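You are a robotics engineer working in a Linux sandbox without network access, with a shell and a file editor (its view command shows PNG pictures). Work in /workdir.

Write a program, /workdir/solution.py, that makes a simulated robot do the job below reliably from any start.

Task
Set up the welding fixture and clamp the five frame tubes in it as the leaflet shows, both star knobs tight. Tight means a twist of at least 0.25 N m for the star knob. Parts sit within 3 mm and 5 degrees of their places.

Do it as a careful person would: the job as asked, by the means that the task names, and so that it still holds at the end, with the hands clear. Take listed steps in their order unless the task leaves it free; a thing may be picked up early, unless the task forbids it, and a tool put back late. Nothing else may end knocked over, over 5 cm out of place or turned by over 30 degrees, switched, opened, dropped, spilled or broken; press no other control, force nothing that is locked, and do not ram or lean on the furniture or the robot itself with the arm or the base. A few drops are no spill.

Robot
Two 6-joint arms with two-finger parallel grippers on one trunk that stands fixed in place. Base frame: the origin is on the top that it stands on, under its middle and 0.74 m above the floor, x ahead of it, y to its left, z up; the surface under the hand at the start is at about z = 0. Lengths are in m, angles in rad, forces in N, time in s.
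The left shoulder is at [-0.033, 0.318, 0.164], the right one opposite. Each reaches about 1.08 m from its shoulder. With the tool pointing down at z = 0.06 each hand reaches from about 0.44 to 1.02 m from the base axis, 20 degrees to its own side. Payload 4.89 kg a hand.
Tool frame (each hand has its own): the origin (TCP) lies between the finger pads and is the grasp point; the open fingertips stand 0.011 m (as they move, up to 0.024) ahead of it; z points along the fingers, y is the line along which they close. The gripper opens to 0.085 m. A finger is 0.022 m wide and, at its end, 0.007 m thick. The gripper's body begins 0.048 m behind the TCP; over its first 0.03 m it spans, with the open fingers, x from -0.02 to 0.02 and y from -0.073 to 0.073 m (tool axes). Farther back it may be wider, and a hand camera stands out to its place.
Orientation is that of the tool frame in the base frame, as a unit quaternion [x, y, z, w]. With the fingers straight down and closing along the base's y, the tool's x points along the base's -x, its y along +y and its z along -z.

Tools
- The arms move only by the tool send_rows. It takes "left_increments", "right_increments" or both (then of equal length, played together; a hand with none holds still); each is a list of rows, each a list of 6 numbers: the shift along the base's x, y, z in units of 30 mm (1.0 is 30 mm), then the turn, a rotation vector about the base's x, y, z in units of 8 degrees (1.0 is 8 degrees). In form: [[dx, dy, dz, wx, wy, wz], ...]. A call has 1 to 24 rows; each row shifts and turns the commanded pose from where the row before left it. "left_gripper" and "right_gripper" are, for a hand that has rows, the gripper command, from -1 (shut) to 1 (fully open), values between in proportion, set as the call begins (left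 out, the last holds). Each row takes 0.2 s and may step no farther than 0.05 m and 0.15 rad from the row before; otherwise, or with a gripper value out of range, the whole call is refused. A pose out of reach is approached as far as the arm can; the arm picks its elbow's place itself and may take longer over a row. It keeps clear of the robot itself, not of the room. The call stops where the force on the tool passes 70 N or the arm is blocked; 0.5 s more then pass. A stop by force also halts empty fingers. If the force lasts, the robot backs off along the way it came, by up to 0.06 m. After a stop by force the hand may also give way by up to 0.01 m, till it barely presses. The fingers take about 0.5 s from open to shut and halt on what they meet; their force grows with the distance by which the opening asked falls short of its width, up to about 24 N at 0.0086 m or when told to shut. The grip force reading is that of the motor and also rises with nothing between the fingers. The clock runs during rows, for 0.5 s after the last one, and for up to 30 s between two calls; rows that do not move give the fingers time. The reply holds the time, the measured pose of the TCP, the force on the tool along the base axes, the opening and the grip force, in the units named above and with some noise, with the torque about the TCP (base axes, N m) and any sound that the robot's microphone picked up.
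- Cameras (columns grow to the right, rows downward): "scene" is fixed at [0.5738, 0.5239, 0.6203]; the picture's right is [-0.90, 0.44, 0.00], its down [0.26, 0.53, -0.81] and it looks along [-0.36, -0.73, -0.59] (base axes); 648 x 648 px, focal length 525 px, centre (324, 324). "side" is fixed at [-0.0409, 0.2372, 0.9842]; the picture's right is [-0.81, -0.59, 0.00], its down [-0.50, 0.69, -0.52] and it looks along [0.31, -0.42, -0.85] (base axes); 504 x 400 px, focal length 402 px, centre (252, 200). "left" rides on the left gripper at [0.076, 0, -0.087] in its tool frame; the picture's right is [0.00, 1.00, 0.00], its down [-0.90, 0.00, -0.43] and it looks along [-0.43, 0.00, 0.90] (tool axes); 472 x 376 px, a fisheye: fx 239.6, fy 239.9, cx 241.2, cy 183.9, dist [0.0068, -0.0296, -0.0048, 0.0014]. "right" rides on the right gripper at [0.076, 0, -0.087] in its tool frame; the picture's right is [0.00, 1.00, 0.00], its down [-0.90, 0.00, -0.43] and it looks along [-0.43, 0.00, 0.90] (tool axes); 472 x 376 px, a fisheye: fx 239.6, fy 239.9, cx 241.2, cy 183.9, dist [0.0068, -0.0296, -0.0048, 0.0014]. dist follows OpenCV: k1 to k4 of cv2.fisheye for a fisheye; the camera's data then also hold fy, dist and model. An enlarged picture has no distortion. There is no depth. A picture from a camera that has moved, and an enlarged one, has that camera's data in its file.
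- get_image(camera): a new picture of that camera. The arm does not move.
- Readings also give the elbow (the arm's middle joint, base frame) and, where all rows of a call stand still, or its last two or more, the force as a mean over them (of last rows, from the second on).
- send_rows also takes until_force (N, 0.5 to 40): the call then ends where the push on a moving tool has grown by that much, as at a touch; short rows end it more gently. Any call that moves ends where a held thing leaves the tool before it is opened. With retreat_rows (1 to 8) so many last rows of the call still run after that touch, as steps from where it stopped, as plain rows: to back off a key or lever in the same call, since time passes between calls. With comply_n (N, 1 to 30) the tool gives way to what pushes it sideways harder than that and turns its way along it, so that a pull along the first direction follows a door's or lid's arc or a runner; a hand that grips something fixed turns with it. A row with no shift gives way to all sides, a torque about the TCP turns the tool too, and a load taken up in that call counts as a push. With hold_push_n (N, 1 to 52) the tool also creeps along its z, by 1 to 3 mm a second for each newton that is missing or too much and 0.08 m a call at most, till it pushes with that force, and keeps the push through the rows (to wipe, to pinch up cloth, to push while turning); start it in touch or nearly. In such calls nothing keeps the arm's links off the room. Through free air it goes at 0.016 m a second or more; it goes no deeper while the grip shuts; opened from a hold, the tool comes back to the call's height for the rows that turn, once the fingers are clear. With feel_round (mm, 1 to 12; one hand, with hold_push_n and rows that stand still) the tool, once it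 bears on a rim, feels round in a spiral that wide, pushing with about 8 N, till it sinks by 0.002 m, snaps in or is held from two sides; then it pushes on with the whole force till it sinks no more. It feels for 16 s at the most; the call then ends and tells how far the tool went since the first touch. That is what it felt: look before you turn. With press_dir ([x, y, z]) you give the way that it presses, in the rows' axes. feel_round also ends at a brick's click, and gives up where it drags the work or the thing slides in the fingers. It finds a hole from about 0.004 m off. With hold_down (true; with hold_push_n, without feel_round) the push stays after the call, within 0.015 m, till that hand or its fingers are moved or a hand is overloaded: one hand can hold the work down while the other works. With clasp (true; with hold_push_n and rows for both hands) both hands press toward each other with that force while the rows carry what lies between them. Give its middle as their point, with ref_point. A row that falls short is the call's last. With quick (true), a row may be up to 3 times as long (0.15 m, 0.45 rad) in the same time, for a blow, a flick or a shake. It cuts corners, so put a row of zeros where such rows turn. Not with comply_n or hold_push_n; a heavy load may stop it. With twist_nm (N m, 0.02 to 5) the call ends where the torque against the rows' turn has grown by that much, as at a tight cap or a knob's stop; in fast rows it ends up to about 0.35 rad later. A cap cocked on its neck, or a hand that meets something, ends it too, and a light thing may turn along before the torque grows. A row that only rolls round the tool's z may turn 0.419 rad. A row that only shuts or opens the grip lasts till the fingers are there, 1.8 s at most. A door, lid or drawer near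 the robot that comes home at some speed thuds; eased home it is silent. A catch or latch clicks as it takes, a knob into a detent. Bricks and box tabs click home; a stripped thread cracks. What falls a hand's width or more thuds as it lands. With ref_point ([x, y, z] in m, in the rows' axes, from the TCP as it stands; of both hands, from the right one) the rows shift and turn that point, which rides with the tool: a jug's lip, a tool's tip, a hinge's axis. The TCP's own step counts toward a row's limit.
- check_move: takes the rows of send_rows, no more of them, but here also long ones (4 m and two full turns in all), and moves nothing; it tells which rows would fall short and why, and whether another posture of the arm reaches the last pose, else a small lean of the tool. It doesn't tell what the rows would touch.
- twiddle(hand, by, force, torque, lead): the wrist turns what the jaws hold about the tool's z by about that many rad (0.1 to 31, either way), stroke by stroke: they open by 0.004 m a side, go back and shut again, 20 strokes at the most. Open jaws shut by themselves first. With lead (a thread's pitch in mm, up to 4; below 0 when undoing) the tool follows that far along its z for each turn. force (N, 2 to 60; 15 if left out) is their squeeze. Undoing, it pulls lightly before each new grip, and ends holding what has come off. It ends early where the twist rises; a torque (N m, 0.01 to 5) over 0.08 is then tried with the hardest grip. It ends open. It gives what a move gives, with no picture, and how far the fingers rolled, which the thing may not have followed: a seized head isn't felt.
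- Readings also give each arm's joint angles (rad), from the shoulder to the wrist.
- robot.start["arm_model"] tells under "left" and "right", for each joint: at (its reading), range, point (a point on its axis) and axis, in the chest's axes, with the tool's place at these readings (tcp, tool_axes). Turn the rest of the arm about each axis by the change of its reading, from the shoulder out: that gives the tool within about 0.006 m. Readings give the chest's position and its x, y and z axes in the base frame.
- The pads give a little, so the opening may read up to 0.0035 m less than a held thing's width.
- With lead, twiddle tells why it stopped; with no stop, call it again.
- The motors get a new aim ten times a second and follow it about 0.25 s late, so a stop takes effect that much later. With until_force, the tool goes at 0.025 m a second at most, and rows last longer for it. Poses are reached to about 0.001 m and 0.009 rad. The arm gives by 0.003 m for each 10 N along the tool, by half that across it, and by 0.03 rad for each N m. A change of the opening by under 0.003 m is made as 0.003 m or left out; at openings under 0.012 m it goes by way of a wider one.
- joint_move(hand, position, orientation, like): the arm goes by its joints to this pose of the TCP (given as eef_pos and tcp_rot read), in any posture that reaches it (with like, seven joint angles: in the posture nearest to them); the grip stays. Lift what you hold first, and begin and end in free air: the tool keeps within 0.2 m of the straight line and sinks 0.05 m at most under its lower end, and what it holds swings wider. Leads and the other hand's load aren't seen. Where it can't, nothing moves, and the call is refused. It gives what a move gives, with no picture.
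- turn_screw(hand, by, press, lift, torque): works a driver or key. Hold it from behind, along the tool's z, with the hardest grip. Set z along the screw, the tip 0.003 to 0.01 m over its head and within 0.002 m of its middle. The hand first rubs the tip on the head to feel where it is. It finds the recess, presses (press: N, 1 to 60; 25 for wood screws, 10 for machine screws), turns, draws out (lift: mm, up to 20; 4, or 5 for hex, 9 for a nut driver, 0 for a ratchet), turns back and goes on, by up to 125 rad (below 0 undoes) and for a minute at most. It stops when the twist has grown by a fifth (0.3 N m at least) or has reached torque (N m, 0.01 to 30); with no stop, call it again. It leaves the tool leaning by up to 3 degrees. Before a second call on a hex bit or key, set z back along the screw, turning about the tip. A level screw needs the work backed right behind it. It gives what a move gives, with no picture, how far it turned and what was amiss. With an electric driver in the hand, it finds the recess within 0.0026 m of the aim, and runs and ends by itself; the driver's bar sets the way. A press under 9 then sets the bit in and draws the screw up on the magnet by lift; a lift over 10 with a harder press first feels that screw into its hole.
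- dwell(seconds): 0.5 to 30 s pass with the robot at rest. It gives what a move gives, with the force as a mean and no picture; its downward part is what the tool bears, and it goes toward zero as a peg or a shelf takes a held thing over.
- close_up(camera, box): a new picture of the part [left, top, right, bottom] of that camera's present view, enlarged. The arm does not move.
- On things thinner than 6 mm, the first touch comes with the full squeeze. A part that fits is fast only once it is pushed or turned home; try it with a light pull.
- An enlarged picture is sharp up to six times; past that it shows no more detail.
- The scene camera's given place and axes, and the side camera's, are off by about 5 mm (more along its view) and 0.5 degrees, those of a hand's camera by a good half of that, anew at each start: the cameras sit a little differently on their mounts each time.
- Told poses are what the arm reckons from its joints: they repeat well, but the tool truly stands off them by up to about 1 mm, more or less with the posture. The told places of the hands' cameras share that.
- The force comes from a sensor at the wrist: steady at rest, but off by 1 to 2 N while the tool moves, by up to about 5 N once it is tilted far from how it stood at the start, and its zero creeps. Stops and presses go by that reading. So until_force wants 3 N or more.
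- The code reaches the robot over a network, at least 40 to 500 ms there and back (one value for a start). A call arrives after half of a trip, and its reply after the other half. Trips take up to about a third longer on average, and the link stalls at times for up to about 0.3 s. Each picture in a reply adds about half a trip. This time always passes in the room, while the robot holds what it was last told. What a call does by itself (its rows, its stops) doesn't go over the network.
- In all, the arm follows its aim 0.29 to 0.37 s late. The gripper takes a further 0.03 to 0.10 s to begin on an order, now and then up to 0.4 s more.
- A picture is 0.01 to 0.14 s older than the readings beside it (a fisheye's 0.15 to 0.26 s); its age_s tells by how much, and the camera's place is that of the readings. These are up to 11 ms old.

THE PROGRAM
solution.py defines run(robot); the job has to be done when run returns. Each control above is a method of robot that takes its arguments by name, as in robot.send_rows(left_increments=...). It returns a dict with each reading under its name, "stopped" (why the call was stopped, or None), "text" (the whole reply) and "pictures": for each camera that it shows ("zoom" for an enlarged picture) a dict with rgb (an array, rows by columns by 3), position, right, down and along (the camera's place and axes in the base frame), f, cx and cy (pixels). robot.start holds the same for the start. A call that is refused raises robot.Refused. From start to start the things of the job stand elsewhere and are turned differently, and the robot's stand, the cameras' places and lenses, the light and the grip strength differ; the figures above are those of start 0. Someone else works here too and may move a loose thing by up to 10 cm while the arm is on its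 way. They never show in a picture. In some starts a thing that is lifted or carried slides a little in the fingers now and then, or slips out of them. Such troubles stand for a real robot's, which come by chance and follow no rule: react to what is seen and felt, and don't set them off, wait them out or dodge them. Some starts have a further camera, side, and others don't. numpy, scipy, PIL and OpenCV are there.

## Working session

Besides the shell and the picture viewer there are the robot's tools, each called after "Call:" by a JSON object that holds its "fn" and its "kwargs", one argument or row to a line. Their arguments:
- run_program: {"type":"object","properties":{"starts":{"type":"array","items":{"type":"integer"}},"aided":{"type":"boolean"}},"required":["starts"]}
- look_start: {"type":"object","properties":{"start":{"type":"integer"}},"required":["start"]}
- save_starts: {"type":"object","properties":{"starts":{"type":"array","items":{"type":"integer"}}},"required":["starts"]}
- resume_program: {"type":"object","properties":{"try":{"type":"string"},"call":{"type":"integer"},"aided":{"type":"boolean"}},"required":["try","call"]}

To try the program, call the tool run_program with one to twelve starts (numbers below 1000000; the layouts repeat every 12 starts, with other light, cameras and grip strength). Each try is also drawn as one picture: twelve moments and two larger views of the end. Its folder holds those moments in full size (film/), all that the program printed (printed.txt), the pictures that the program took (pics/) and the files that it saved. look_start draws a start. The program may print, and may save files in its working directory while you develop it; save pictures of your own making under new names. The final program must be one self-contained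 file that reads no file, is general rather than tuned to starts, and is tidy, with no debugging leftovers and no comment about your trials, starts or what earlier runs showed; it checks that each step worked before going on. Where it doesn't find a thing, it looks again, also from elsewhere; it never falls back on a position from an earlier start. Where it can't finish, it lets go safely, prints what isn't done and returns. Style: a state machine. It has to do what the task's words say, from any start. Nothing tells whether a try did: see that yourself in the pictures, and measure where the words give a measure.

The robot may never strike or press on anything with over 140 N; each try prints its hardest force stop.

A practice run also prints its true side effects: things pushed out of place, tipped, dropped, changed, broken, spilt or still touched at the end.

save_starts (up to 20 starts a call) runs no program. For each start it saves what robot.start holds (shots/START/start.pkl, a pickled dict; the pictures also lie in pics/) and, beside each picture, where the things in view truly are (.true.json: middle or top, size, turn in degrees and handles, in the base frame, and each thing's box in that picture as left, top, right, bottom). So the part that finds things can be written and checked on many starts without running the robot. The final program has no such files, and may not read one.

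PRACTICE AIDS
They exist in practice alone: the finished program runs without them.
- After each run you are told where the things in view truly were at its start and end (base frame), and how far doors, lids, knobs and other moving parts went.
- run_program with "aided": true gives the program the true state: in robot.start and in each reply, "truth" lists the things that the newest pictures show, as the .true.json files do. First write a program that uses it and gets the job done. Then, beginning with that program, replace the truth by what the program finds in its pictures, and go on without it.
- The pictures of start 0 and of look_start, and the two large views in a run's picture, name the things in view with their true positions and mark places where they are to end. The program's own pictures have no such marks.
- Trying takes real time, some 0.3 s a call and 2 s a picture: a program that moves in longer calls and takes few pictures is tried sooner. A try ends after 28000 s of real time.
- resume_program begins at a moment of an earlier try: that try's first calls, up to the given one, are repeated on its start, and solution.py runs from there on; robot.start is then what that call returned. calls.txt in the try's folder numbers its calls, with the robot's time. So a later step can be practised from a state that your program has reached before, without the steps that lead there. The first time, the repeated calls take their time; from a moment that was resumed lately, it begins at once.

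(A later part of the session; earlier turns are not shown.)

```bash
cd /workdir && cat src/10_head.py src/20_things.py src/30_arm.py
```

```text
"""Set up the welding fixture as its leaflet shows and tighten both star knobs.

The hand cameras find the plate and the parts, a small planner picks grips and
collision-free paths, and every part is seated by touch and checked by sight.
The job itself is the state machine `Job` at the end of this file.
"""
import heapq
import itertools
from contextlib import contextmanager, suppress
from dataclasses import dataclass, field, replace
from functools import cache, cached_property

import cv2
import numpy as np
from scipy import ndimage, optimize, special
from scipy.spatial.transform import Rotation

X, Y, Z = np.eye(3)
HANDS = ("right", "left")


class Trouble(Exception):
    """A step did not work; the state machine decides what follows."""


# ------------------------------------------------------------------ frames


def frame(position=(0, 0, 0), rotation=None):
    """A 4 x 4 pose."""
    pose = np.eye(4)
    pose[:3, 3] = position
    if rotation is not None:
        pose[:3, :3] = rotation
    return pose


def turn(vector, position=(0, 0, 0)):
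    """The pose at a position that is turned by a rotation vector."""
    return frame(position, Rotation.from_rotvec(vector).as_matrix())


def turn_about(point, vector):
    """The motion that turns by a rotation vector about a point."""
    return turn(vector, point) @ frame(-np.asarray(point))


def shifted(pose, offset):
    """A pose, or a stack of poses, moved in the base frame."""
    result = np.array(pose)
    result[..., :3, 3] += offset
    return result


def inverse(pose):
    return frame(-pose[:3, 3] @ pose[:3, :3], pose[:3, :3].T)


def apply(pose, points):
    return np.asarray(points) @ pose[:3, :3].T + pose[:3, 3]


def unit(vector):
    return vector / np.maximum(np.linalg.norm(vector, axis=-1, keepdims=True), 1e-12)


def length(vector):
    return np.linalg.norm(vector, axis=-1)


def angle(a, b):
    return np.arccos(np.clip(np.sum(unit(a) * unit(b), axis=-1), -1, 1))


def nearest_axis(direction):
    k = np.argmax(np.abs(direction))
    return np.eye(3)[k] * np.sign(direction[k])


def difference(start, end):
    """The shift and the rotation vector, in base axes, from one pose to another."""
    rotation = Rotation.from_matrix(end[:3, :3] @ start[:3, :3].T)
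    return end[:3, 3] - start[:3, 3], rotation.as_rotvec()


def between(start, end, share):
    shift, vector = difference(start, end)
    return shifted(turn_about(start[:3, 3], share * vector) @ start, share * shift)


def swing(a, b):
    """The shortest rotation vector that takes direction a to direction b."""
    return unit(np.cross(a, b)) * angle(a, b)


# ------------------------------------------------------------------ solids


@dataclass
class Prism:
    """A box along its own z with rounded side edges; a cylinder if fully rounded."""

    pose: np.ndarray
    half: tuple
    radius: float = 0.0
    bevel: tuple = (0.0, 0.0)
    colour: str = ""

    def moved(self, pose):
        return replace(self, pose=pose @ self.pose)

    def ring(self, z, inset=0.0):
        a, b = self.half[0] - self.radius, self.half[1] - self.radius
        steps = 1 if self.radius == 0 else 3 if a > 0 else 7
        points = []
        for k, (sx, sy) in enumerate(((1, 1), (-1, 1), (-1, -1), (1, -1))):
            for t in (k + np.linspace(0, 1, steps)) * np.pi / 2:
                r = self.radius - inset
                points.append((sx * a + r * np.cos(t), sy * b + r * np.sin(t), z))
        return apply(self.pose, points)

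    def corners(self):
        h, (low, high) = self.half[2], self.bevel
        rings = [self.ring(-h, low), self.ring(h, high)]
        rings += [self.ring(z) for z, cut in ((low - h, low), (h - high, high)) if cut]
        return np.vstack(rings)


def box(xs, ys, zs, rounding=0.0):
    low, high = np.array([xs, ys, zs]).T
    return Prism(frame((low + high) / 2), tuple((high - low) / 2), rounding, (0.6 * rounding,) * 2)


def painted(colour, prisms):
    return [replace(prism, colour=colour) for prism in prisms]


def cylinder(x, y, radius, zs, bevel=(0.0, 0.0)):
    return Prism(frame((x, y, np.mean(zs))), (radius, radius, np.ptp(zs) / 2), radius, bevel)


def rod(a, b, radius):
    """The cylinder that encloses a capsule."""
    a, b = np.asarray(a, float), np.asarray(b, float)
    pose = turn(swing(Z, b - a), (a + b) / 2)
    return Prism(pose, (radius, radius, length(b - a) / 2 + radius), radius)


class Solids:
    """A set of prisms, for distances and lines of sight."""

    def __init__(self, prisms):
        self.prisms = list(prisms)
        poses = np.array([p.pose for p in self.prisms]).reshape(-1, 4, 4)
        self.axes, self.middle = poses[:, :3, :3], poses[:, :3, 3]
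        self.half = np.array([p.half for p in self.prisms]).reshape(-1, 3)
        self.radius = np.array([p.radius for p in self.prisms])

    def of_colour(self, colour):
        return Solids(p for p in self.prisms if p.colour == colour)

    def distance(self, points, within=0.1):
        """Signed distance of each point from the nearest solid, up to a limit."""
        flat = np.reshape(points, (-1, 3))
        nearest = np.full(len(flat), within)
        extent = np.einsum("kij,kj->ki", np.abs(self.axes), self.half) + within
        low, high = self.middle - extent, self.middle + extent
        for k in np.flatnonzero(np.all((low < flat.max(0, initial=-9)) & (high > flat.min(0, initial=9)), axis=1)):
            near = np.flatnonzero(np.all((flat > low[k]) & (flat < high[k]), axis=1))
            d = np.abs((flat[near] - self.middle[k]) @ self.axes[k]) - self.half[k]
            a, b, along = d[:, 0] + self.radius[k], d[:, 1] + self.radius[k], d[:, 2]
            across = _corner_distance(a, b) - self.radius[k]
            nearest[near] = np.minimum(nearest[near], _corner_distance(across, along))
        return nearest.reshape(np.shape(points)[:-1])

    def first_hit(self, origin, directions):
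        """How far each ray goes before it meets a solid."""
        nearest = np.full(len(directions), np.inf)
        for axes, middle, half, radius in zip(self.axes, self.middle, self.half, self.radius):
            start, way = (origin - middle) @ axes, directions @ axes + 1e-12
            a, b = (-half - start) / way, (half - start) / way
            enter, leave = np.minimum(a, b).max(1), np.maximum(a, b).min(1)
            if radius == half[0]:
                speed = np.sum(way[:, :2] ** 2, axis=1)
                closest = -way[:, :2] @ start[:2] / speed
                chord = np.sqrt(np.maximum(closest ** 2 + (radius ** 2 - start[:2] @ start[:2]) / speed, 0))
                enter, leave = np.maximum(enter, closest - chord), np.minimum(leave, closest + chord)
            nearest = np.where((enter < leave) & (enter > 0), np.minimum(nearest, enter), nearest)
        return nearest


def _corner_distance(a, b):
    return np.hypot(np.maximum(a, 0), np.maximum(b, 0)) + np.minimum(np.maximum(a, b), 0)


def first_ball_hit(origin, directions, balls):
    """How far each ray goes before it meets one of the balls (x, y, z, radius)."""
    offset = balls[:, :3] - origin
    along = directions @ offset.T
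    inside = balls[:, 3] ** 2 - (np.sum(offset ** 2, axis=1) - along ** 2)
    depth = along - np.sqrt(np.maximum(inside, 0))
    return np.where((inside > 0) & (depth > 0), depth, np.inf).min(1)


# ------------------------------------------------------------------ the parts


@dataclass(eq=False)
class Kind:
    """A kind of part, in its own frame."""

    name: str
    count: int
    colour: str
    body: list                  # the prisms that show the colour
    grips: list                 # (point, closing axis, width, cost)
    depths: tuple               # where the fingertips may end from a grip point (ahead, aside), best first
    rests: list                 # turns in which it can lie on the bench, the handiest first
    alike: list                 # turns that leave it as it was
    period: float               # its shape repeats with this angle when seen from above
    pegs: list = field(default_factory=list)
    bore: float = 0.0
    entry: float = 0.0          # how far it goes into its holes or down its stud
    usual: int = 1              # so many of its rests are common

    def __post_init__(self):
        self.body = painted(self.colour, self.body)
        self.hulls = [p.corners() for p in self.body]
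        self.corners = np.vstack(self.hulls + [p.corners() for p in self.pegs])
        shown = np.vstack(self.hulls)
        self.middle = (shown.min(0) + shown.max(0)) / 2
        self.size = length(self.corners - self.middle).max()
        self.skin, self.bulk = self._points(0.022), self._points(0.006)
        self.rests = [self.grounded(rest) for rest in self.rests]
        # (point, normal, whether it shows the colour): these tell top from bottom
        self.marks = [(np.r_[apply(peg.pose, X * (peg.radius - 0.003))[:2], z], normal, normal[2] > 0)
                      for peg in self.pegs
                      for z, normal in ((self.corners[:, 2].min(), -Z), (shown[:, 2].max(), Z))]

    def _points(self, spacing):
        """Points spread over the surface."""
        points = []
        for prism in self.body + self.pegs:
            axes = [np.linspace(-h, h, 2 + int(2 * h / spacing)) for h in prism.half]
            grid = np.array(list(itertools.product(*axes)))
            grid = grid[np.any(np.abs(grid) == prism.half, axis=1)]
            if prism.radius == prism.half[0]:
                grid[:, :2] = unit(grid[:, :2]) * np.abs(grid[:, :2]).max(1, keepdims=True)
            points.append(apply(prism.pose, grid))
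        return np.vstack(points)

    def balls(self, pose):
        """The surface as balls for the collision check."""
        return np.c_[apply(pose, self.skin), np.zeros(len(self.skin))]

    def coloured(self, up):
        """The corners of the convex pieces that show the colour. Glossy parts show it only on top."""
        flat_on_top = np.abs(up[:2] if self in TUBES else up[2]).max() > 0.85
        if self.colour not in ("steel", "black") or not flat_on_top:
            return self.hulls
        heights = [hull @ nearest_axis(up) for hull in self.hulls]
        return [hull[h > h.max() - 0.0022] for hull, h in zip(self.hulls, heights)]

    def grounded(self, pose):
        """The pose moved up or down until its lowest corner is at zero."""
        return shifted(pose, -Z * apply(pose, self.corners)[:, 2].min())

    def resting(self, rest, yaw, x, y, floor):
        """Its pose with the middle over (x, y), lying on a floor of that height."""
        pose = turn(yaw * Z) @ rest
        middle = apply(pose, self.middle)
        return shifted(pose, (x - middle[0], y - middle[1], floor))


class Lobes(Prism):
    """Two opposite lobes of a knob's star."""

    def ring(self, z, inset=0.0):
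        t = np.radians(np.linspace((-30, 150), (30, 210), 9)).T.ravel()
        r = 0.022 + 0.002 * np.cos(6 * t) - inset
        return apply(self.pose, np.c_[r * np.cos(t), r * np.sin(t), np.full(len(t), z)])


def _spins(count):
    return [turn(Z * 2 * np.pi * k / count) for k in range(count)]


def _either_way_up(count):
    return [flip @ spin for flip in (UPRIGHT, FLIP) for spin in _spins(count)]


def _spokes(count):
    return [np.array([np.cos(t), np.sin(t), 0]) for t in np.arange(count) * np.pi / count]


def _tube(name, count, size, stations):
    grips = [(s * Z, axis, 0.025, 220 * size * abs(s)) for s in stations for axis in (X, Y)]
    return Kind(name, count, "steel", [Prism(np.eye(4), (0.0125, 0.0125, size / 2), 0.003)],
                grips, DEEP, [ON_SIDE], _either_way_up(4), np.pi)


UPRIGHT, ON_SIDE, FLIP = np.eye(4), turn(X * np.pi / 2), turn(X * np.pi)
DEEP = ((0.007, 0), (0.004, 0), (0, 0))
DEAREST = 9.0                   # a transfer that costs more goes by way of the bench
SHALLOW = ((0.0026, 0), (0.001, 0.006), (0.001, -0.006), (-0.0003, 0.0075), (-0.0003, -0.0075))

BLOCK = Kind(
    "corner block", 4, "red",
    [box((-0.012, 0.062), (-0.012, 0.012), (0, 0.022), 0.002),
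     box((-0.012, 0.012), (-0.012, 0.062), (0, 0.022), 0.002)],
    [(s * along + 0.011 * Z, across, 0.024, 40 * abs(s - 0.03))
     for along, across in ((X, Y), (Y, X)) for s in (0.03, 0.036, 0.043, 0.05)]
    + [(0.036 * along + 0.011 * Z, unit(across - slope * Z), 0.024 + 0.014 * slope, DEAREST + 5 * slope)
       for along, across in ((X, Y), (Y, X)) for slope in (0.12, 0.24)],
    DEEP, [turn(np.radians(16.7) * unit(X - Y)), ON_SIDE, turn(-Y * np.pi / 2), FLIP], [UPRIGHT], 2 * np.pi,
    pegs=[cylinder(x, y, 0.0078, (-0.014, 0), (0.002, 0)) for x, y in ((0.05, 0), (0, 0.05))], entry=0.014)
LONG_TUBE = _tube("long tube", 2, 0.325, (0, -0.02, 0.02, -0.04, 0.04))
SHORT_TUBE = _tube("short tube", 3, 0.124, (0, -0.015, 0.015, -0.033, 0.033))
PIN = Kind(
    "stop pin", 4, "brass",
    [cylinder(0, 0, 0.012, (0, 0.038), (0, 0.002)), cylinder(0, 0, 0.0078, (-0.014, 0), (0.002, 0))],
    [(z * Z, axis, 0.024, cost) for z, cost in ((0.02, 0), (0.029, 0.3)) for axis in _spokes(12)]
    + [(0.012 * Z, Z, 0.052, 2)],
    ((0.007, 0), (0.003, 0)), [UPRIGHT, ON_SIDE, FLIP], _spins(24), 0.0, entry=0.014, usual=2)
BAR = Kind(
    "clamp bar", 2, "blue", [box((-0.09, 0.09), (-0.014, 0.014), (-0.005, 0.005), 0.0015)],
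    [(s * X, Y, 0.028, 25 * abs(s) + 2000 * s ** 2 * (abs(s) > 0.03)) for s in np.arange(-4, 5) * 0.015]
    + [(0.02 * side * X, Z, 0.01, DEAREST) for side in (1, -1)],
    SHALLOW, [UPRIGHT, turn(X * np.radians(66)), ON_SIDE], _either_way_up(2), np.pi, bore=0.006, entry=0.027)
WASHER = Kind(
    "thick washer", 2, "steel", [cylinder(0, 0, 0.014, (-0.004, 0.004))],
    [(np.zeros(3), axis, 0.028, 0) for axis in _spokes(12)],
    SHALLOW, [UPRIGHT, ON_SIDE], _either_way_up(24), 0.0, bore=0.0065, entry=0.017)
KNOB = Kind(
    "star knob", 2, "black",
    [Lobes(spin @ frame(0.022 * Z), (0.024, 0.01, 0.008), 0.01, (0.001, 0.001)) for spin in _spins(6)[:3]],
    [(0.022 * Z, axis, 0.043, 0) for axis in _spokes(6)[1::2]] + [(0.022 * Z, axis, 0.048, 2) for axis in _spokes(3)],
    DEEP, [UPRIGHT, turn(X * np.radians(55)), ON_SIDE, FLIP], _spins(24), np.pi / 3,
    pegs=[cylinder(0, 0, 0.011, (0, 0.014))], entry=0.0105)
KINDS = (BLOCK, LONG_TUBE, SHORT_TUBE, PIN, BAR, WASHER, KNOB)
TUBES = (LONG_TUBE, SHORT_TUBE)
PLUGS = (BLOCK, PIN)            # these may stand in holes


@dataclass(eq=False)
class Part:
    kind: Kind
    pose: np.ndarray
    score: float = 0.0
    place: object = None        # where it has been built in

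    @property
    def middle(self):
        return apply(self.pose, self.kind.middle)

    def prisms(self):
        return [p.moved(self.pose) for p in self.kind.body + self.kind.pegs]


# ------------------------------------------------------------------ the fixture
# The plate's frame lies in the middle of its top, x across it toward the leaflet.

PLATE_TOP = 0.040
HOLE_RADIUS = 0.008
STUDS = (-0.075, 0.075)
STUD_TOP = 0.052
THREAD_PITCH = 0.0015
HOLES = np.array([(0.05 * i, 0.05 * j + 0.025, 0) for i in range(-2, 3) for j in range(-4, 4)
< truncated lines 369-493 >
...r z in (-0.093, -0.108)])
CAMERA_BALL = np.array([(0.081, 0, -0.099, 0.022)])


def hand_balls(*openings):
    return np.vstack([finger_balls(w) for w in openings] + [PALM_BALLS, CAMERA_BALL])


class Arm:
    """Kinematics of one arm, elbow up. The left one is the right one's mirror image."""

    UPPER, FORE, OFFSET, WRIST, TOOL = 0.425, 0.392, 0.134, 0.100, 0.242
    CAP = 0.038                 # more room behind the wrist's links, for their housings
    LINK_RADII = np.array([0.066, 0.062, 0.056, 0.06, 0.043, 0.045, 0.045, 0.043])
    LINK_BALLS = (0, 3, 7, 3, 8, 4, 3, 4)
    LEVERS = np.array([0.9, 0.9, 0.65, 0.4, 0.35, 0.18])
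    JOINTS = [0, 1, 3, 4, 5, 6]

    def __init__(self, model, chest):
        self.mirror = np.array([1, np.sign(model["axis"][0][2]), 1])
        self.shoulder = np.add(model["point"][0], chest)
        self.limits = np.array(model["range"])[self.JOINTS] + (0.08, -0.08)
        self.limits[2, 0] = 0.3
        self.limits[4] = 0.35, np.pi - 0.35

    def forward(self, q):
        """Tool poses and link axes (pairs of end points) for rows of joint angles."""
        q = np.atleast_2d(q).T[..., None]
        out, side = np.cos(q[0]) * X + np.sin(q[0]) * Y, np.cos(q[0]) * Y - np.sin(q[0]) * X
        bend = q[1] + q[2]
        pitch = bend - q[3]
        elbow = self.UPPER * (np.sin(q[1]) * out + np.cos(q[1]) * Z)
        wrist = elbow + self.FORE * (np.sin(bend) * out + np.cos(bend) * Z)
        ahead = np.cos(pitch) * out - np.sin(pitch) * Z
        z = np.cos(q[4]) * side - np.sin(q[4]) * (np.sin(pitch) * out + np.cos(pitch) * Z)
        x = -np.cos(q[5]) * ahead - np.sin(q[5]) * np.cross(z, ahead)
        bow = wrist + self.OFFSET * side
        hub = bow + self.WRIST * ahead
        links = np.array([
            (0 * out - 0.13 * Z, 0 * out + 0.02 * Z), (0 * out, 0.155 * side),
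            (0.138 * side, elbow + 0.138 * side), (elbow + 0.155 * side, elbow + 0.02 * side),
            (elbow + 0.007 * side, wrist + 0.007 * side), (wrist - 0.015 * side, bow),
            (bow - 0.015 * ahead, hub), (hub - 0.02 * z, hub + 0.1 * z)])
        x, z = x * self.mirror, z * self.mirror
        poses = np.tile(np.eye(4), (len(x), 1, 1))
        poses[:, :3] = np.stack([x, np.cross(z, x), z, hub * self.mirror + self.TOOL * z + self.shoulder], 2)
        return poses, links.transpose(2, 0, 1, 3) * self.mirror + self.shoulder

    def solve(self, poses):
        """Joint angles for tool poses, and whether the arm can take them."""
        poses = np.reshape(poses, (-1, 4, 4))
        x, z = poses[:, :3, 0] * self.mirror, poses[:, :3, 2] * self.mirror
        hub = (poses[:, :3, 3] - self.shoulder) * self.mirror - self.TOOL * z
        reach = length(hub[:, :2])
        q0 = np.arctan2(hub[:, 1], hub[:, 0]) - np.arcsin(self.OFFSET / np.maximum(reach, self.OFFSET))
        out = np.c_[np.cos(q0), np.sin(q0), 0 * q0]
        q4 = angle(z, np.cross(Z, out))
        pitch = np.arctan2(-np.sum(z * out, 1), -z[:, 2])
        ahead = np.cos(pitch)[:, None] * out - np.sin(pitch)[:, None] * Z
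        bow = hub - self.WRIST * ahead
        r, h = np.sum(bow * out, 1), bow[:, 2]
        cosine = (r * r + h * h - self.UPPER ** 2 - self.FORE ** 2) / (2 * self.UPPER * self.FORE)
        q2 = np.arccos(np.clip(cosine, -1, 1))
        q1 = np.arctan2(r, h) - np.arctan2(self.FORE * np.sin(q2), self.UPPER + self.FORE * np.cos(q2))
        q5 = np.arctan2(-np.sum(x * np.cross(z, ahead), 1), -np.sum(x * ahead, 1))
        q = np.c_[q0, q1, q2, q1 + q2 - pitch, q4, q5]
        allowed = np.all((q > self.limits[:, 0]) & (q < self.limits[:, 1]), axis=1)
        return q, allowed & (reach > self.OFFSET + 0.04)

    def balls(self, q, carried):
        """The arm and the balls that ride with the tool: middles, radii, and the link axes."""
        poses, links = self.forward(q)
        middles = [np.linspace(links[:, k, 0], links[:, k, 1], n, axis=1)
                   for k, n in enumerate(self.LINK_BALLS)]
        middles.append(np.einsum("bij,nj->bni", poses[:, :3, :3], carried[:, :3]) + poses[:, None, :3, 3])
        radii = np.r_[np.repeat(self.LINK_RADII, self.LINK_BALLS), carried[:, 3]]
        return np.concatenate(middles, axis=1), radii, links

    def clearance(self, q, carried, solids):
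        """For each posture, the least gap of the tool's balls and of the links.

        The links' gap counts toward the solids, the bench and the robot itself.
        """
        middles, radii, links = self.balls(q, carried)
        gaps = np.minimum(solids.distance(middles), middles[..., 2]) - radii
        first = np.cumsum((0,) + self.LINK_BALLS)
        tool = first[-1]
        caps = links[:, 5:, 0] + self.CAP * unit(links[:, 5:, 0] - links[:, 5:, 1])
        cap_gaps = np.minimum(solids.distance(caps), caps[..., 2]) - self.LINK_RADII[5:]
        link_gap = np.minimum(gaps[:, :tool].min(1), cap_gaps.min(1))
        for link, beyond, margin in ((0, 5, SELF_GAP), (1, 5, SELF_GAP), (2, 6, SELF_GAP), (4, 7, 0)):
            a, b = links[:, None, link, 0], links[:, None, link, 1]
            offset = middles[:, first[beyond]:] - a
            share = np.clip(np.sum(offset * (b - a), -1) / np.sum((b - a) ** 2, -1), 0, 1)
            own = length(offset - share[..., None] * (b - a)) - radii[first[beyond]:]
            own -= self.LINK_RADII[link] + margin * (radii[first[beyond]:] > 0)
            link_gap = np.minimum(link_gap, own.min(1))
        return gaps[:, tool:], link_gap

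    def prisms(self, q, margin=SELF_GAP):
        """The whole arm as solids, from its foot to its hand."""
        poses, links = self.forward(q)
        hand = Prism(poses[0] @ frame((0.02, 0, -0.06)), np.add((0.08, 0.07, 0.08), margin))
        return [rod(a, b, r + margin) for (a, b), r in zip(links[0], self.LINK_RADII)] + [hand]


def tool_down(position, yaw=0.0):
    return turn(Z * yaw, position) @ turn(Y * np.pi)


# ------------------------------------------------------------------ paths

TRAVEL_FLOOR = 0.065            # nothing travels lower than this
TRAVEL_GAP = 0.012
LINK_GAP = 0.012


class Space:
    """The room as one arm finds it, with what its tool carries."""

    def __init__(self, arm, solids, carried):
        self.arm, self.solids, self.carried = arm, solids, carried

    def slack(self, q):
        """By how much postures keep the gaps that travelling needs."""
        tool, links = self.arm.clearance(q, self.carried, self.solids)
        poses, _ = self.arm.forward(q)
        heights = poses[:, 2, :3] @ self.carried[:, :3].T + poses[:, 2, 3:] - self.carried[:, 3]
        return np.min([tool.min(1) - TRAVEL_GAP, links - LINK_GAP, heights.min(1) - TRAVEL_FLOOR], axis=0)

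    def open_way(self, a, b, allowance):
        steps = 2 + int(np.abs(b - a) @ self.arm.LEVERS / 0.025)
        line = np.linspace(a, b, steps)
        return all(self.slack(q).min() >= allowance for q in (line[::5], line))

    def path(self, start, goal, rng):
        """Postures that lead from start to goal in straight lines of the joints."""
        allowance = min(0, self.slack(np.array([start, goal])).min()) - 0.001
        if self.open_way(start, goal, allowance):
            return [goal]
        ends, _ = self.arm.forward([start, goal])
        raised = [shifted(pose, Z * up) for pose in ends for up in (0.04, 0.1, 0.18, 0.3)]
        for count in (0, 40, 160):
            q, allowed = self.arm.solve(raised)
            nodes = np.vstack([q[allowed], self._scatter(start, goal, count, rng)])
            nodes = np.vstack([start, goal, nodes[self.slack(nodes) > 0]] if len(nodes) else [start, goal])
            way = self._search(nodes, allowance)
            if way:
                return way
        raise Trouble("no free path")

    def _scatter(self, start, goal, count, rng):
        """Random postures between the two and round them: with the tool down, and like theirs."""
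        if count == 0:
            return np.zeros((0, 6))
        spots = rng.uniform((0.25, -0.1, 0.12), (0.75, 0.1, 0.55), (count, 3))
        q, allowed = self.arm.solve([tool_down(s + self.arm.shoulder * (1, 1, 0)) for s in spots])
        for joint in (0, 5):
            low, high = sorted((start[joint], goal[joint]))
            q[:, joint] = np.clip(rng.uniform(low - 0.5, high + 0.5, count), *self.arm.limits[joint])
        ends, _ = self.arm.forward([start, goal])
        offsets = rng.uniform((-0.1, -0.2, 0), (0.25, 0.2, 0.25), (count, 3))
        near, possible = self.arm.solve([shifted(ends[k % 2], offset) for k, offset in enumerate(offsets)])
        return np.vstack([q[allowed], near[possible]])

    def _search(self, nodes, allowance):
        """The shortest way from node 0 to node 1; edges are checked as they come up."""
        cost = np.abs(nodes[:, None] - nodes[None]) @ self.arm.LEVERS + 0.15
        queue, before, checks = [(0.0, 0.0, 0, 0)], {}, 0
        while queue and checks < 900:
            _, spent, node, parent = heapq.heappop(queue)
            if node in before:
                continue
            checks += 1
            if node and not self.open_way(nodes[parent], nodes[node], allowance):
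                continue
            before[node] = parent
            if node == 1:
                way = []
                while node:
                    way.insert(0, nodes[node])
                    node = before[node]
                return way
            for other in range(1, len(nodes)):
                if other not in before:
                    total = spent + cost[node, other]
                    heapq.heappush(queue, (total + (other != 1) * 1.5 * cost[other, 1], total, other, node))
        return None


# ------------------------------------------------------------------ moving a hand


class Hand:
    """One arm of the real robot: its readings and its moves."""

    def __init__(self, robot, name, readings):
        self.robot, self.name, self.readings = robot, name, readings
        self.arm = Arm(robot.start["arm_model"][name], robot.start["chest position"])
        self.parking = None             # the posture in which it waits
        self.aim = self.pose            # the pose that was last commanded
        self.opening = FULL_OPENING     # the opening that was last asked for
        self.camera = Camera(name, robot.start["pictures"][name], self.pose)
        self.plate = None               # the plate's pose as this arm reckons it
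        self.held = None                # a Part whose pose is in the tool frame
        self.held_width = 0.0

    def read(self, key):
        return np.array(self.readings[f"{self.name}_{key}"], float)

    @property
    def pose(self):
        return frame(self.read("eef_pos"), Rotation.from_quat(self.read("tcp_rot")).as_matrix())

    @property
    def joints(self):
        return self.read("joint angles")[Arm.JOINTS]

    @property
    def width(self):
        return float(self.read("width"))

    @property
    def load(self):
        """The pose of the held part."""
        return self.pose @ self.held.pose

    def carried(self):
        balls = hand_balls(self.width)
        return np.vstack([balls, self.held.kind.balls(self.held.pose)]) if self.held else balls

    def note(self, reply):
        self.readings.update(reply)
        return reply

    def follow(self, poses, **options):
        """Send the poses as rows. Returns why the call was stopped, or None."""
        poses = list(poses)
        while poses:
            rows = []
            for pose in poses[:24]:
                shift, vector = difference(self.aim, pose)
                rows.append([float(v) for v in (*shift / 0.03, *np.degrees(vector) / 8)])
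                self.aim = pose
            poses = poses[24:]
            reply = self.note(self.robot.send_rows(**{f"{self.name}_increments": rows}, **options))
            if reply["stopped"] or "hold_push_n" in options or "comply_n" in options:
                self.aim = self.pose
            if "blocked" in str(reply["stopped"]):
                raise Trouble(f"the {self.name} arm was blocked")
            if reply["stopped"]:
                return reply["stopped"]
        return None

    def line(self, target, step=0.02, **options):
        """Go straight to a pose. Returns why the move was stopped, or None."""
        start = self.aim
        shift, vector = difference(start, target)
        count = int(max(length(shift) / step, length(vector) / min(0.12, 6 * step))) + 1
        stopped = self.follow([between(start, target, k / count) for k in range(1, count + 1)], **options)
        if stopped and length(shift) > 0.002:
            self.aim = between(start, target, (self.pose[:3, 3] - start[:3, 3]) @ shift / (shift @ shift))
        return stopped

    def lower(self, pose, force, step=0.005):
        """Bring the held part to a pose, up to a touch. Returns whether it touched."""
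        stopped = self.line(pose @ inverse(self.held.pose), step, until_force=force)
        self.check_hold()
        return bool(stopped)

    def holds(self):
        return self.held is not None and abs(self.width - self.held_width) < 0.006

    def check_hold(self):
        if not self.holds():
            raise Trouble(f"the {self.held.kind.name} is not in the fingers")

    def take_bearings(self):
        """Free of load, the hand stands where it was commanded to, also after the robot has felt its way."""
        shift, vector = difference(self.aim, self.pose)
        if length(shift) > 0.0015 or length(vector) > 0.015:
            self.aim = self.pose

    def glide(self, q, target=None):
        """Go along a straight line of the joints, easing in and out."""
        self.take_bearings()
        line, _ = self.arm.forward(np.linspace(self.joints, q, 41))
        steps = [difference(a, b) for a, b in zip(line, line[1:])]
        pace = max(max(length(s) / 0.044, length(v) / 0.13) for s, v in steps) * 40
        count = int(max(pace, np.abs(q - self.joints).max() / 0.2)) + 1
        shares = np.r_[0.4, np.ones(count - 1), 0.4, 0.2].cumsum()
        shares /= shares[-1]
        poses, _ = self.arm.forward(self.joints + shares[:, None] * (q - self.joints))
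        target = poses[-1] if target is None else target
        before, after = inverse(line[0]) @ self.aim, inverse(poses[-1]) @ target
        stopped = self.follow([p @ between(before, after, s) for p, s in zip(poses, shares)] + [target])
        shift, vector = difference(self.pose, target)
        if stopped or length(shift) > 0.006 or length(vector) > 0.04:
            self.aim = self.pose
            raise Trouble(f"the {self.name} arm did not get where it was sent ({stopped or 'it fell short'})")
        self.aim = between(self.aim, self.pose, 0.4)

    def grip(self, opening):
        self.opening = min(opening, FULL_OPENING)
        command = {f"{self.name}_gripper": 2 * self.opening / FULL_OPENING - 1}
        self.follow([self.aim] * 3, **command)
```

```bash
cd /workdir && sed -n 160,260p src/20_things.py && sed -n 1,35p src/30_arm.py
```

```text
HOLE_RADIUS = 0.008
STUDS = (-0.075, 0.075)
STUD_TOP = 0.052
THREAD_PITCH = 0.0015
HOLES = np.array([(0.05 * i, 0.05 * j + 0.025, 0) for i in range(-2, 3) for j in range(-4, 4)
                  if i or j not in (-2, 1)])
BETWEEN_HOLES = np.array([(0.05 * i + 0.025, 0.05 * j, 0) for i in range(-2, 2) for j in range(-3, 4)])
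PLATE = ((-0.125, 0.125), (-0.2, 0.2))
BENCH = ((-0.455, 0.340), (-0.600, 0.660))
RACK = ((-0.135, 0.125), (0.228, 0.442))
RACK_TOP = 0.018


@dataclass(eq=False)
class Place:
    """Where a part belongs, in the plate's frame."""

    step: int
    kind: Kind
    pose: np.ndarray
    label: str
    part: Part = None
    done: bool = False


def leaflet_places():
    """The places in the order of the leaflet's steps."""
    along_x, along_y = turn(Y * np.pi / 2), turn(X * np.pi / 2)
    corners = ((1, -1, 1), (1, 1, 2), (-1, -1, 0), (-1, 1, 3))
    steps = [
        (2, BLOCK, [turn(Z * quarter * np.pi / 2, (0.1 * i, 0.175 * j, 0)) for i, j, quarter in corners]),
        (3, LONG_TUBE, [shifted(along_y, (x, 0, 0.0125)) for x in (0.075, -0.075)]),
        (4, SHORT_TUBE, [shifted(along_x, (0, y, 0.0125)) for y in (-0.15, 0.15)]),
        (5, PIN, [frame((0, y, 0)) for y in (-0.125, -0.025, 0.025, 0.125)]),
        (6, SHORT_TUBE, [shifted(along_x, (0, 0, 0.0125))]),
        (7, BAR, [frame((0, y, 0.030)) for y in STUDS]),
        (8, WASHER, [frame((0, y, 0.039)) for y in STUDS]),
        (9, KNOB, [frame((0, y, 0.043)) for y in STUDS]),
    ]
    return [Place(step, kind, pose, f"step {step}, {kind.name} {n} of {len(poses)}")
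            for step, kind, poses in steps for n, pose in enumerate(poses, 1)]


def over(area, plate, xy):
    """Which of the spots (x, y) lie over an area of the plate's frame."""
    local = (np.asarray(xy)[..., :2] - plate[:2, 3]) @ plate[:2, :2]
    low, high = np.transpose(area)
    return np.all((local > low) & (local < high), axis=-1)


def ground(plate, xy):
    """The height of the bench, the rack or the plate at spots (x, y)."""
    return plate[2, 3] - PLATE_TOP + PLATE_TOP * over(PLATE, plate, xy) + RACK_TOP * over(RACK, plate, xy)


def _board(ys, foot, top):
    """A leaflet that leans from its foot (x, z) to its top (x, z), with the stand behind it."""
    (x0, z0), (x1, z1) = foot, top
    lean = turn(Y * np.arctan2(x1 - x0, z1 - z0), (x0, 0, z0))
    return box((0, 0.02), ys, (0, np.hypot(x1 - x0, z1 - z0))).moved(lean)


def fixture(plate):
    """The plate with its lugs and studs, and the parts rack."""
    low = -PLATE_TOP
    prisms = painted("black", [box(*PLATE, (low, 0)), box((-0.02, 0.02), (-0.22, 0.22), (low, low + 0.008))])
    prisms += painted("steel", [box(*RACK, (low, low + RACK_TOP))] + [
        cylinder(0, y, radius, (0, top)) for y in STUDS for radius, top in ((0.005, STUD_TOP), (0.009, 0.005))])
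    return [p.moved(plate) for p in prisms]


def surroundings(plate):
    """What stands round the fixture and has to be left alone."""
    low = -PLATE_TOP
    plinth = box((0.138, 0.35), (-0.225, 0.225), (low, low + 0.052))
    prisms = [replace(plinth, colour="blue"),
              _board((-0.198, 0.198), (0.146, 0.012), (0.32, 0.31)),          # leaflet
              box((0.2, 0.33), (-0.14, 0.14), (0, 0.2)),
              box((0.342, 0.6), (-2, 2), (low, 2)),                         # walls
              box((-1, 0.6), (1.33, 2), (low, 2)),
              box((-1.8, -0.55), (0.8, 1.4), (low, 0.2)),                   # cabinet
              box((-0.172, 0.008), (0.523, 0.675), (low, low + 0.035)),     # tray
              box((-0.17, 0.02), (0.68, 1.1), (low, low + 0.14)),           # next jobs
              _board((0.595, 1.0), (0.12, low), (0.29, 0.26)),
              box((0.18, 0.3), (0.595, 1.0), (low, 0.08)),
              box((-0.16, 0.05), (-1.3, -0.755), (low, low + 0.08)),
              _board((-1.3, -0.74), (0.08, low), (0.27, 0.25))]
    return [p.moved(plate) for p in prisms]


def mast():
    """The camera mast in the middle of the robot's stand."""
    return [cylinder(0, 0, 0.047, (0, 0.075)), box((-0.09, 0.05), (-0.05, 0.05), (0.06, 0.12)),
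            rod((0, 0, 0.12), (-0.15, 0, 0.9), 0.025)]


UNSEEN_BENCH = [box((0.32, 1), (-2, 2), (0, 0.24)), box((0.7, 1), (-2, 2), (0, 2)), box((-1, 1), (0.72, 2), (0, 2))]


# ------------------------------------------------------------------ arm model

FULL_OPENING = 0.085
SELF_GAP = 0.022                # the robot keeps this far from its own body


def fingertip(opening):
    """How far the fingertips stand ahead of the TCP."""
    return np.sqrt(0.057 ** 2 - (opening / 2 - 0.0065) ** 2) - 0.033


def finger_balls(opening):
    """The fingers as balls (x, y, z, radius) in the tool frame."""
    y, tip = opening / 2, fingertip(opening)
    knuckle = np.array([0, y + 0.024, tip - 0.051, 0.012])
    root = np.array([0, 0.061, -0.062 - 0.3 * opening, 0.012])
    balls = [(x, y + 0.0036, tip - back, 0.0036)
             for x in (-0.0074, 0, 0.0074) for back in (0.0036, 0.011, 0.018, 0.026, 0.034)]
    balls += [(x, y + out, tip, 0) for x in (-0.011, 0.011) for out in (0, 0.007)]
    balls += [(0, y + 0.0066, tip - back, 0.0063) for back in (0.014, 0.023, 0.032)]
    balls += [(x, y + 0.009, tip - 0.046, 0.009) for x in (-0.007, 0.007)]
    balls += [(x, y / 2 + 0.01, -0.052, 0.009) for x in (-0.011, 0.011)]
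    balls += list(np.linspace(knuckle, root, 3))
    balls = np.array(balls)
    return np.vstack([balls, balls * (1, -1, 1, 1)])


PALM_BALLS = np.array(
    [(0, y, -0.068, 0.021) for y in (-0.014, 0.014)] + [(0, y, -0.088, 0.031) for y in (-0.013, 0.013)]
    + [(0, 0, -0.115, 0.04), (0.055, 0, -0.112, 0.013)]
    + [(-0.04, y, z, 0.018) for y in (-0.007, 0.007) for z in (-0.093, -0.108)])
CAMERA_BALL = np.array([(0.081, 0, -0.099, 0.022)])


def hand_balls(*openings):
```

```bash
cd /workdir && cat src/90_job.py
```

```text
# ------------------------------------------------------------------ the job

MOST_STEPS = 900
MOST_TROUBLES = 40
MOST_SURVEYS = 6
KNOB_LIFTS = np.linspace(0, KNOB.entry, 3)
CALIBRATION_VIEWS = ((-0.03, -0.13, DOWN, 0.0), (0.05, -0.13, leaning(1.57, 0.3), 1.57), (0, 0, leaning(0, 0.5), 0.0),
                     (0.05, 0.13, DOWN, -1.57), (-0.03, 0.13, leaning(-1.57, 0.3), -2.8))


def patch(x, y, z, radius):
    """Points spread over a level square."""
    span = np.linspace(-radius, radius, 5)
    return np.array([(x + a, y + b, z) for a in span for b in span])


def outer_points(kind, pose):
    """The points of a part that a look from above should see."""
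    points = apply(pose, kind.skin)
    return points[points[:, 2] > np.median(points[:, 2]) - 0.001]


def ways_on(kind):
    """How a part may sit at its place: a bar can swivel on its stud, and a knob ride high on it."""
    if kind is KNOB:
        return [turn(Z * yaw, Z * lift) for yaw in np.radians((0, 20, 40)) for lift in KNOB_LIFTS]
    return [turn(Z * yaw) for yaw in np.radians(np.arange(-40, 41, 8))] if kind is BAR else [UPRIGHT]


def misplacement(kind, pose, place):
    """How far and by what angle a part is off a place."""
    shift = length(apply(pose, kind.middle) - apply(place, kind.middle))
    if kind in (PIN, WASHER, KNOB):
        lean = angle(pose[:3, 2], place[:3, 2])
        return shift, min(lean, np.pi - lean) if kind is WASHER else lean
    return shift, min(length(difference(pose, place @ like)[1]) for like in kind.alike)


def fits(kind, pose, place):
    shift, turned = misplacement(kind, pose, place)
    return shift < 0.0025 and turned < 0.07


class Job:
    """A state machine: each state is a method that acts, checks, and returns the next state."""

    def __init__(self, robot):
        self.robot, self.work = robot, Workplace(robot)
        self.planner = Planner(self.work)
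        self.places = leaflet_places()
        self.plan = None                # the transfer under way
        self.place = None               # the place that has just been filled
        self.views = []                 # the latest close views
        self.fresh = []                 # the parts that were found in them
        self.seen = None                # the part's pose as the hand last saw it
        self.down = None                # which way was down in the tool's frame as the part was lifted
        self.gauged = False
        self.lost = None                # (kind, spot) of a part that is not where it was
        self.attempts = 0               # failed ones in this transfer
        self.setbacks = 0               # troubles since the last success or survey
        self.steps = self.troubles = self.surveys = 0

    def run(self):
        state = self.find_fixture
        while state:
            state = self.step(state)

    def step(self, state):
        endings = (self.let_go, self.finish, self.report)
        self.steps += 1
        if state not in endings and (self.steps > MOST_STEPS or self.troubles > MOST_TROUBLES):
            return self.let_go
        try:
            return state()
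        except (Trouble, self.robot.Refused) as trouble:
            print(f"{state.__name__}: {trouble}")
            self.troubles += 1
            self.setbacks += 1
            return endings[endings.index(state) + 1] if state in endings else self.recover

    # ---- getting to know the bench

    def find_fixture(self):
        work = self.work
        for height, hand in itertools.product((0.42, 0.52), work.hands):
            for y in np.array([-0.45, -0.2, 0.05, -0.7]) * hand.arm.mirror[1]:
                work.call_on(hand)
                work.travel(hand, tool_down((0.38, y, height)))
                plate, share = find_plate(work.snap(hand, patch(0.42, y, 0, 0.3)))
                if share > 0.8:
                    work.plate = plate
                    work.choose_parking()
                    return self.calibrate
        print("The fixture plate was not found.")
        return self.finish

    def calibrate(self):
        """Each hand measures the plate and its own camera's mount."""
        work = self.work
        for hand in [hand for hand in work.hands if hand.plate is None]:
            views = [work.look(apply(work.plate, HOLES[length(HOLES - (x, y, 0)) < 0.11] + 0.002 * Z), 0.22, hand,
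                               margin=0.02, sight=sight, yaw=yaw) for x, y, sight, yaw in CALIBRATION_VIEWS]
            views = [view for view in views if view]
            if len(views) > 1:
                plate, misfit = calibrate(hand.camera, views, work.plate, Solids(work.furniture()))
                if misfit > 0.0005:
                    raise Trouble("the plate's holes do not fit the pictures")
                hand.plate = plate
                work.plate = turn(Z * difference(np.eye(4), plate)[1][2], (*plate[:2, 3], PLATE_TOP))
        ready = [hand for hand in work.hands if hand.plate is not None]
        if not ready:
            raise Trouble("no hand can get a good look at the plate")
        for hand in work.hands:
            if hand.plate is None:
                hand.plate, hand.camera.grey = work.plate, ready[0].camera.grey
        return self.survey

    def survey(self):
        """Look the whole bench over, each time from another side, for the parts that are not known."""
        work, views = self.work, []
        sight = leaning(2.1 * self.surveys, 0.35) if self.surveys else DOWN
        self.surveys, self.setbacks, self.lost, self.views, self.fresh = self.surveys + 1, 0, None, [], []
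        standing = Solids(surroundings(work.plate) + mast())
        for row, y in enumerate(np.linspace(0.5, -0.5, 6)):
            for x in (-0.28, -0.05, 0.2)[::1 if row % 2 else -1]:
                points = apply(work.plate, patch(x, y, -0.02, 0.11))
                points = points[standing.distance(points) > 0]
                if len(points) > 3:
                    points[:, 2] = ground(work.plate, points) + 0.02
                    views.append(work.look(points, 0.36, margin=0.08, sight=sight))
        views = [view for view in views if view]
        corners = apply(work.plate, [(x, y, 0) for x in BENCH[0] for y in BENCH[1]])
        self.take_stock(views, Chart(corners.min(0)[:2], corners.max(0)[:2], work.plate), FOUND)
        return self.choose

    def search(self):
        """Look from all sides at the spot where a part went missing."""
        work, (kind, spot) = self.work, self.lost
        points = patch(spot[0], spot[1], 0, 0.07)
        points[:, 2] = ground(work.plate, points) + 0.03
        sights = [DOWN] + [leaning(azimuth, 0.5) for azimuth in np.arange(3) * 2.1 + 0.9 * self.troubles]
        views = [work.look(points, 0.28 + kind.size / 2, margin=0.08 + kind.size / 2, sight=sight) for sight in sights]
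        self.views, self.lost, reach = [view for view in views if view], None, 0.2 + kind.size
        self.fresh = self.take_stock(self.views, Chart(spot[:2] - reach, spot[:2] + reach, work.plate), 0.7)
        found = sum(part.kind is kind for part in work.parts) == kind.count
        return self.choose if found or self.surveys >= MOST_SURVEYS else self.survey

    def take_stock(self, views, chart, sure):
        """Forget loose parts that are gone from their spots. Returns the missing ones that are found."""
        work, found = self.work, []
        for part in [part for part in work.parts if part.place is None and chart.covers(part.middle)]:
            near, solids = showing(views, part.kind, part.pose), Solids(work.things(but=part))
            in_sight = any(view.sees(outer_points(part.kind, part.pose), solids).all() for view in near)
            if in_sight and refined(part.kind, part.pose, near, solids).score < 0.5 * part.score:
                work.parts.remove(part)
        for kind in KINDS:
            missing = kind.count - sum(part.kind is kind for part in work.parts)
            if missing:
                guesses = [work.plate @ place.pose @ way for place in self.wanted(kind) for way in ways_on(kind)]
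                parts = find_parts(kind, missing, views, chart, work.plate, work.things(), guesses, sure)
                work.parts += parts
                found += [part for part in parts if not self.adopt(part)]
        return found

    def adopt(self, part):
        """Leave a part where it is found if that is its place."""
        for place in self.wanted(part.kind):
            pose = self.work.plate @ place.pose
            if any(fits(part.kind, part.pose, shifted(pose, Z * lift)) for lift in KNOB_LIFTS * (part.kind is KNOB)):
                part.place, place.part, place.done = place, part, part.kind is not KNOB
                return True
        return False

    def forget(self, part):
        """Have a part searched for."""
        self.work.parts.remove(part)
        if part.place:
            part.place.part = None
        self.lost = part.kind, part.middle

    # ---- one transfer

    def open_places(self):
        """The places that the leaflet's present step still has to fill."""
        waiting = [place for place in self.places if not place.done]
        return [place for place in waiting if place.step == waiting[0].step]

    def wanted(self, kind):
        return [place for place in self.open_places() if place.kind is kind and place.part is None]

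    def choose(self):
        """Decide what comes next. Whatever lies astray on the plate is cleared first."""
        work, places = self.work, self.open_places()
        self.plan, self.attempts = None, 0
        if not places:
            return self.finish
        if self.setbacks > 5 and self.surveys < MOST_SURVEYS:
            return self.survey
        self.place = next((place for place in places if place.part), None)
        if self.place:
            return self.tighten if self.place.kind is KNOB else self.verify
        loose = [part for part in work.parts if part.place is None]
        astray = [part for part in loose if over(PLATE, work.plate, part.middle)]
        due = [part for part in loose if part.kind is places[0].kind]
        parts = astray[:1] or [part for part in due if part in self.fresh] or due
        if not parts:
            print(f"No {places[0].kind.name} is known.")
            return self.survey if self.surveys < MOST_SURVEYS else self.finish
        self.plan = self.planner.best(parts, self.wanted(parts[0].kind), work.hands)
        if self.plan is None:
            self.forget(parts[0])
            raise Trouble(f"no hand can get hold of the {parts[0].kind.name}")
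        return self.approach if self.plan.part in self.fresh else self.inspect

    def inspect(self):
        """Look at the part closely, for it may have been moved, and plan anew with what is seen."""
        work, hand, part = self.work, self.plan.hand, self.plan.part
        kind, pick = part.kind, self.plan.pick.pose
        view = work.look(outer_points(kind, part.pose), 0.2 + kind.size, hand, margin=0.08,
                         sight=leaning(np.arctan2(pick[1, 1], pick[0, 1]), 0.3),
                         yaw=np.arctan2(-pick[1, 0], -pick[0, 0]))
        if view is None:
            raise Trouble(f"the {hand.name} hand cannot get a look at the {kind.name}")
        seen = refined(kind, part.pose, [view], Solids(work.things(but=part)))
        if seen.score < max(FOUND, 0.75 * part.score) or misplacement(kind, seen.pose, part.pose)[0] > 0.01:
            self.plan = None
            self.forget(part)
            raise Trouble(f"the {kind.name} does not show as it did")
        part.pose, self.views, self.fresh = seen.pose, [view], [part]
        self.plan = self.planner.plan(hand, part, [self.plan.goal], self.plan.cost + 3)
        return self.approach if self.plan else self.choose

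    def approach(self):
        """Hover over the part and measure it once more from there."""
        work, plan = self.work, self.plan
        hand, part, kind = plan.hand, plan.part, plan.part.kind
        work.call_on(hand)
        hand.grip(plan.pick.opening)
        work.travel(hand, plan.pick.hover)
        points = outer_points(kind, part.pose)
        points = points[length(points - plan.pick.pose[:3, 3]) < 0.09]
        view = work.snap(hand, widened(points, 0.02))
        solids = Solids(work.things(but=part))
        play = NEARLY_LYING if kind is BLOCK else LYING
        self.seen = fit(kind, part.pose, self.views + [view], solids, play, reaches=(0.004, 0.002, 0.001))
        self.views, self.fresh = [], []
        if score(kind, self.seen, [view], solids) < 0.45 * part.score:
            raise Trouble(f"the {kind.name} does not show where it should be")
        return self.grasp

    def grasp(self):
        work, plan = self.work, self.plan
        hand, part = plan.hand, plan.part
        target = self.seen @ plan.grip
        above_it = shifted(target, 0.028 * unit(Z - target[2, 1] * target[:3, 1]))
        hand.line(shifted(above_it, Z * (plan.pick.lift - 0.028)))
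        if hand.line(above_it, until_force=6) or hand.line(target, step=0.003, until_force=5):
            short = hand.pose[2, 3] - target[2, 3]
            if short > 0.003:
                raise Trouble(f"the fingers met something {1000 * short:.0f} mm above the {part.kind.name}")
            hand.line(shifted(hand.aim, Z * 0.0012))
        hand.grip(0)
        if abs(hand.width - plan.width) > 0.005:
            raise Trouble(f"the fingers shut to {1000 * hand.width:.0f} mm on the {part.kind.name}")
        work.parts.remove(part)
        shift, vector = difference(np.eye(4), inverse(target) @ hand.pose)      # the pads centre the part
        part.pose = inverse(plan.grip @ turn(vector * Y, shift * (X + Z)))
        hand.held, hand.held_width = part, hand.width
        self.down, self.gauged = -hand.pose[2, :3], False
        if hand.lower(shifted(hand.aim @ part.pose, Z * plan.pick.lift), 25, step=0.01):
            self.open_hand(hand, plan.pick.opening, hand.load)
            raise Trouble(f"the {part.kind.name} is stuck")
        return self.carry

    def carry(self):
        self.work.travel(self.plan.hand, self.plan.drop.hover)
        self.plan.hand.check_hold()
        return self.seat if self.gauged else self.gauge

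    def gauge(self):
        """See whether the part has slid in the fingers, and allow for it."""
        work, plan = self.work, self.plan
        hand, part, kind = plan.hand, plan.part, plan.part.kind
        points = apply(hand.load, kind.skin)
        view = work.snap(hand, widened(points[length(points - hand.pose[:3, 3]) < 0.1], 0.012))
        hand.check_hold()
        pose = slide(kind, hand.load, view, (self.down, -hand.pose[2, :3]))
        self.gauged = True
        if pose is None:
            return self.seat
        pitch = length(difference(hand.load, pose)[1])
        part.pose = inverse(hand.pose) @ pose
        print(f"The {kind.name} has slid in the fingers.")
        if plan.place is None or pitch < 0.1:
            self.plan = self.planner.plan(hand, part, [plan.goal], plan.cost + 3) or plan
        return self.put_aside if self.plan is plan else self.carry

    def put_aside(self):
        """Put the held part on the bench to take it afresh: back where it lay, if that was on the bench."""
        hand, part, plate = self.plan.hand, self.plan.part, self.work.plate
        plan = None
        if self.plan.place and apply(self.seen, part.kind.corners)[:, 2].min() < 0.002:
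            plan = self.planner.plan(hand, part, [Goal(inverse(plate) @ self.seen[None])], 2 * DEAREST)
        plan = plan or self.planner.relay(part, self.wanted(part.kind), [hand])
        if plan is None:
            print(f"There is no spot to put the {part.kind.name} down.")
            return self.let_go
        self.plan, self.attempts = plan, 0
        return self.carry

    def seat(self):
        plan = self.plan
        hand, kind = plan.hand, plan.part.kind
        target = hand.plate @ plan.target
        if plan.place is None:
            set_down(hand, target)
        elif kind in TUBES:
            outward = hand.plate[:3, :3] @ np.sign(plan.target[:3, 3] * (1, 1, 0))
            leans = np.sign(hand.pose[:3, 2] @ target[:3, 2] + 1e-9)
            lay_tube(hand, target, outward, leans * (-1) ** self.attempts)
        elif kind is KNOB:
            start_thread(hand, target, feel=self.attempts > 0)
        else:
            push_home(hand, target)
        return self.release

    def release(self):
        plan = self.plan
        self.open_hand(plan.hand, plan.drop.opening, self.work.plate @ plan.target)
        if plan.place:
            plan.part.place, plan.place.part = plan.place, plan.part
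        if plan.hand.line(shifted(plan.hand.aim, Z * plan.drop.lift), until_force=15):
            raise Trouble("the hand caught on something as it rose")
        return self.choose

    def open_hand(self, hand, opening, pose):
        """Let go of the held part, which stays at that pose."""
        hand.grip(opening)
        hand.take_bearings()
        part, hand.held = hand.held, None
        part.pose = pose
        self.work.parts.append(part)

    def verify(self):
        """See that the part is in its place."""
        work, place = self.work, self.place
        part, kind = place.part, place.kind
        view = work.look(outer_points(kind, part.pose), 0.17 + kind.size, margin=0.03)
        if view is None:
            raise Trouble(f"no hand can get a look at the {kind.name}")
        plate = next(hand.plate for hand in work.hands if hand.camera is view.camera)
        target = plate @ inverse(work.plate) @ part.pose
        seen = refined(kind, target, [view], Solids(work.things(but=part)))
        if seen.score < FOUND or not fits(kind, seen.pose, target):
            self.forget(part)
            raise Trouble(f"the {kind.name} does not show in its place")
        place.done, self.setbacks = True, 0
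        return self.choose

    def tighten(self):
        """Turn a knob that has been started on its stud until it is tight."""
        work, place = self.work, self.place
        hand, spot = self.planner.wrench(place)
        work.call_on(hand)
        hand.grip(spot.opening)
        work.travel(hand, spot.hover)
        try:
            if hand.line(spot.pose, step=0.005, until_force=6):
                raise Trouble("the fingers met something above the knob")
            screw_down(hand)
            check_knob(hand, hand.plate @ place.pose)
        except Trouble:
            self.forget(place.part)
            raise
        place.done, self.setbacks = True, 0
        work.rise(hand)
        return self.choose

    # ---- when something goes wrong, and at the end

    def get_clear(self, hand):
        """Find out whether a hand still holds its part, and lift it."""
        hand.follow([hand.aim] * 2)
        hand.aim = hand.pose
        if hand.held and not hand.holds():
            self.lost = hand.held.kind, self.work.whereabouts(hand.held)
            hand.held = self.plan = None
        if not hand.held and hand.opening == 0:
            hand.grip(hand.width + 0.012)
        self.work.rise(hand)

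    def recover(self):
        """Get clear and take the job up again."""
        work = self.work
        for hand in work.hands:
            self.get_clear(hand)
        if work.plate is None:
            return self.find_fixture
        if any(hand.plate is None for hand in work.hands):
            return self.calibrate
        plan = self.plan
        if plan and plan.hand.held:
            self.attempts, self.gauged = self.attempts + 1, False
            if plan.place and self.attempts < 2 + (plan.part.kind in TUBES):
                return self.carry
            work.spurned.append((plan.hand, plan.drop.pose))
            return self.put_aside
        if plan and plan.part.place is None:
            work.spurned.append((plan.hand, plan.pick.pose))
            self.forget(plan.part)
        self.plan = None
        return self.search if self.lost else self.choose

    def let_go(self):
        """The job cannot be finished: set down gently what is held."""
        for hand in self.work.hands:
            self.get_clear(hand)
            if hand.held:
                plan = self.planner.relay(hand.held, [], [hand])
                if plan:
                    with suppress(Trouble):
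                        self.work.travel(hand, plan.drop.hover)
                hand.line(shifted(hand.aim, -Z * hand.aim[2, 3]), step=0.004, until_force=4)
                self.open_hand(hand, hand.width + 0.012, hand.load)
        return self.finish

    def finish(self):
        for hand in self.work.hands:
            self.work.rise(hand)
            self.work.park(hand)
        return self.report

    def report(self):
        undone = [place.label for place in self.places if not place.done]
        print("Not done: " + "; ".join(undone) if undone else "The fixture is set up and both knobs are tight.")


def run(robot):
    Job(robot).run()
```

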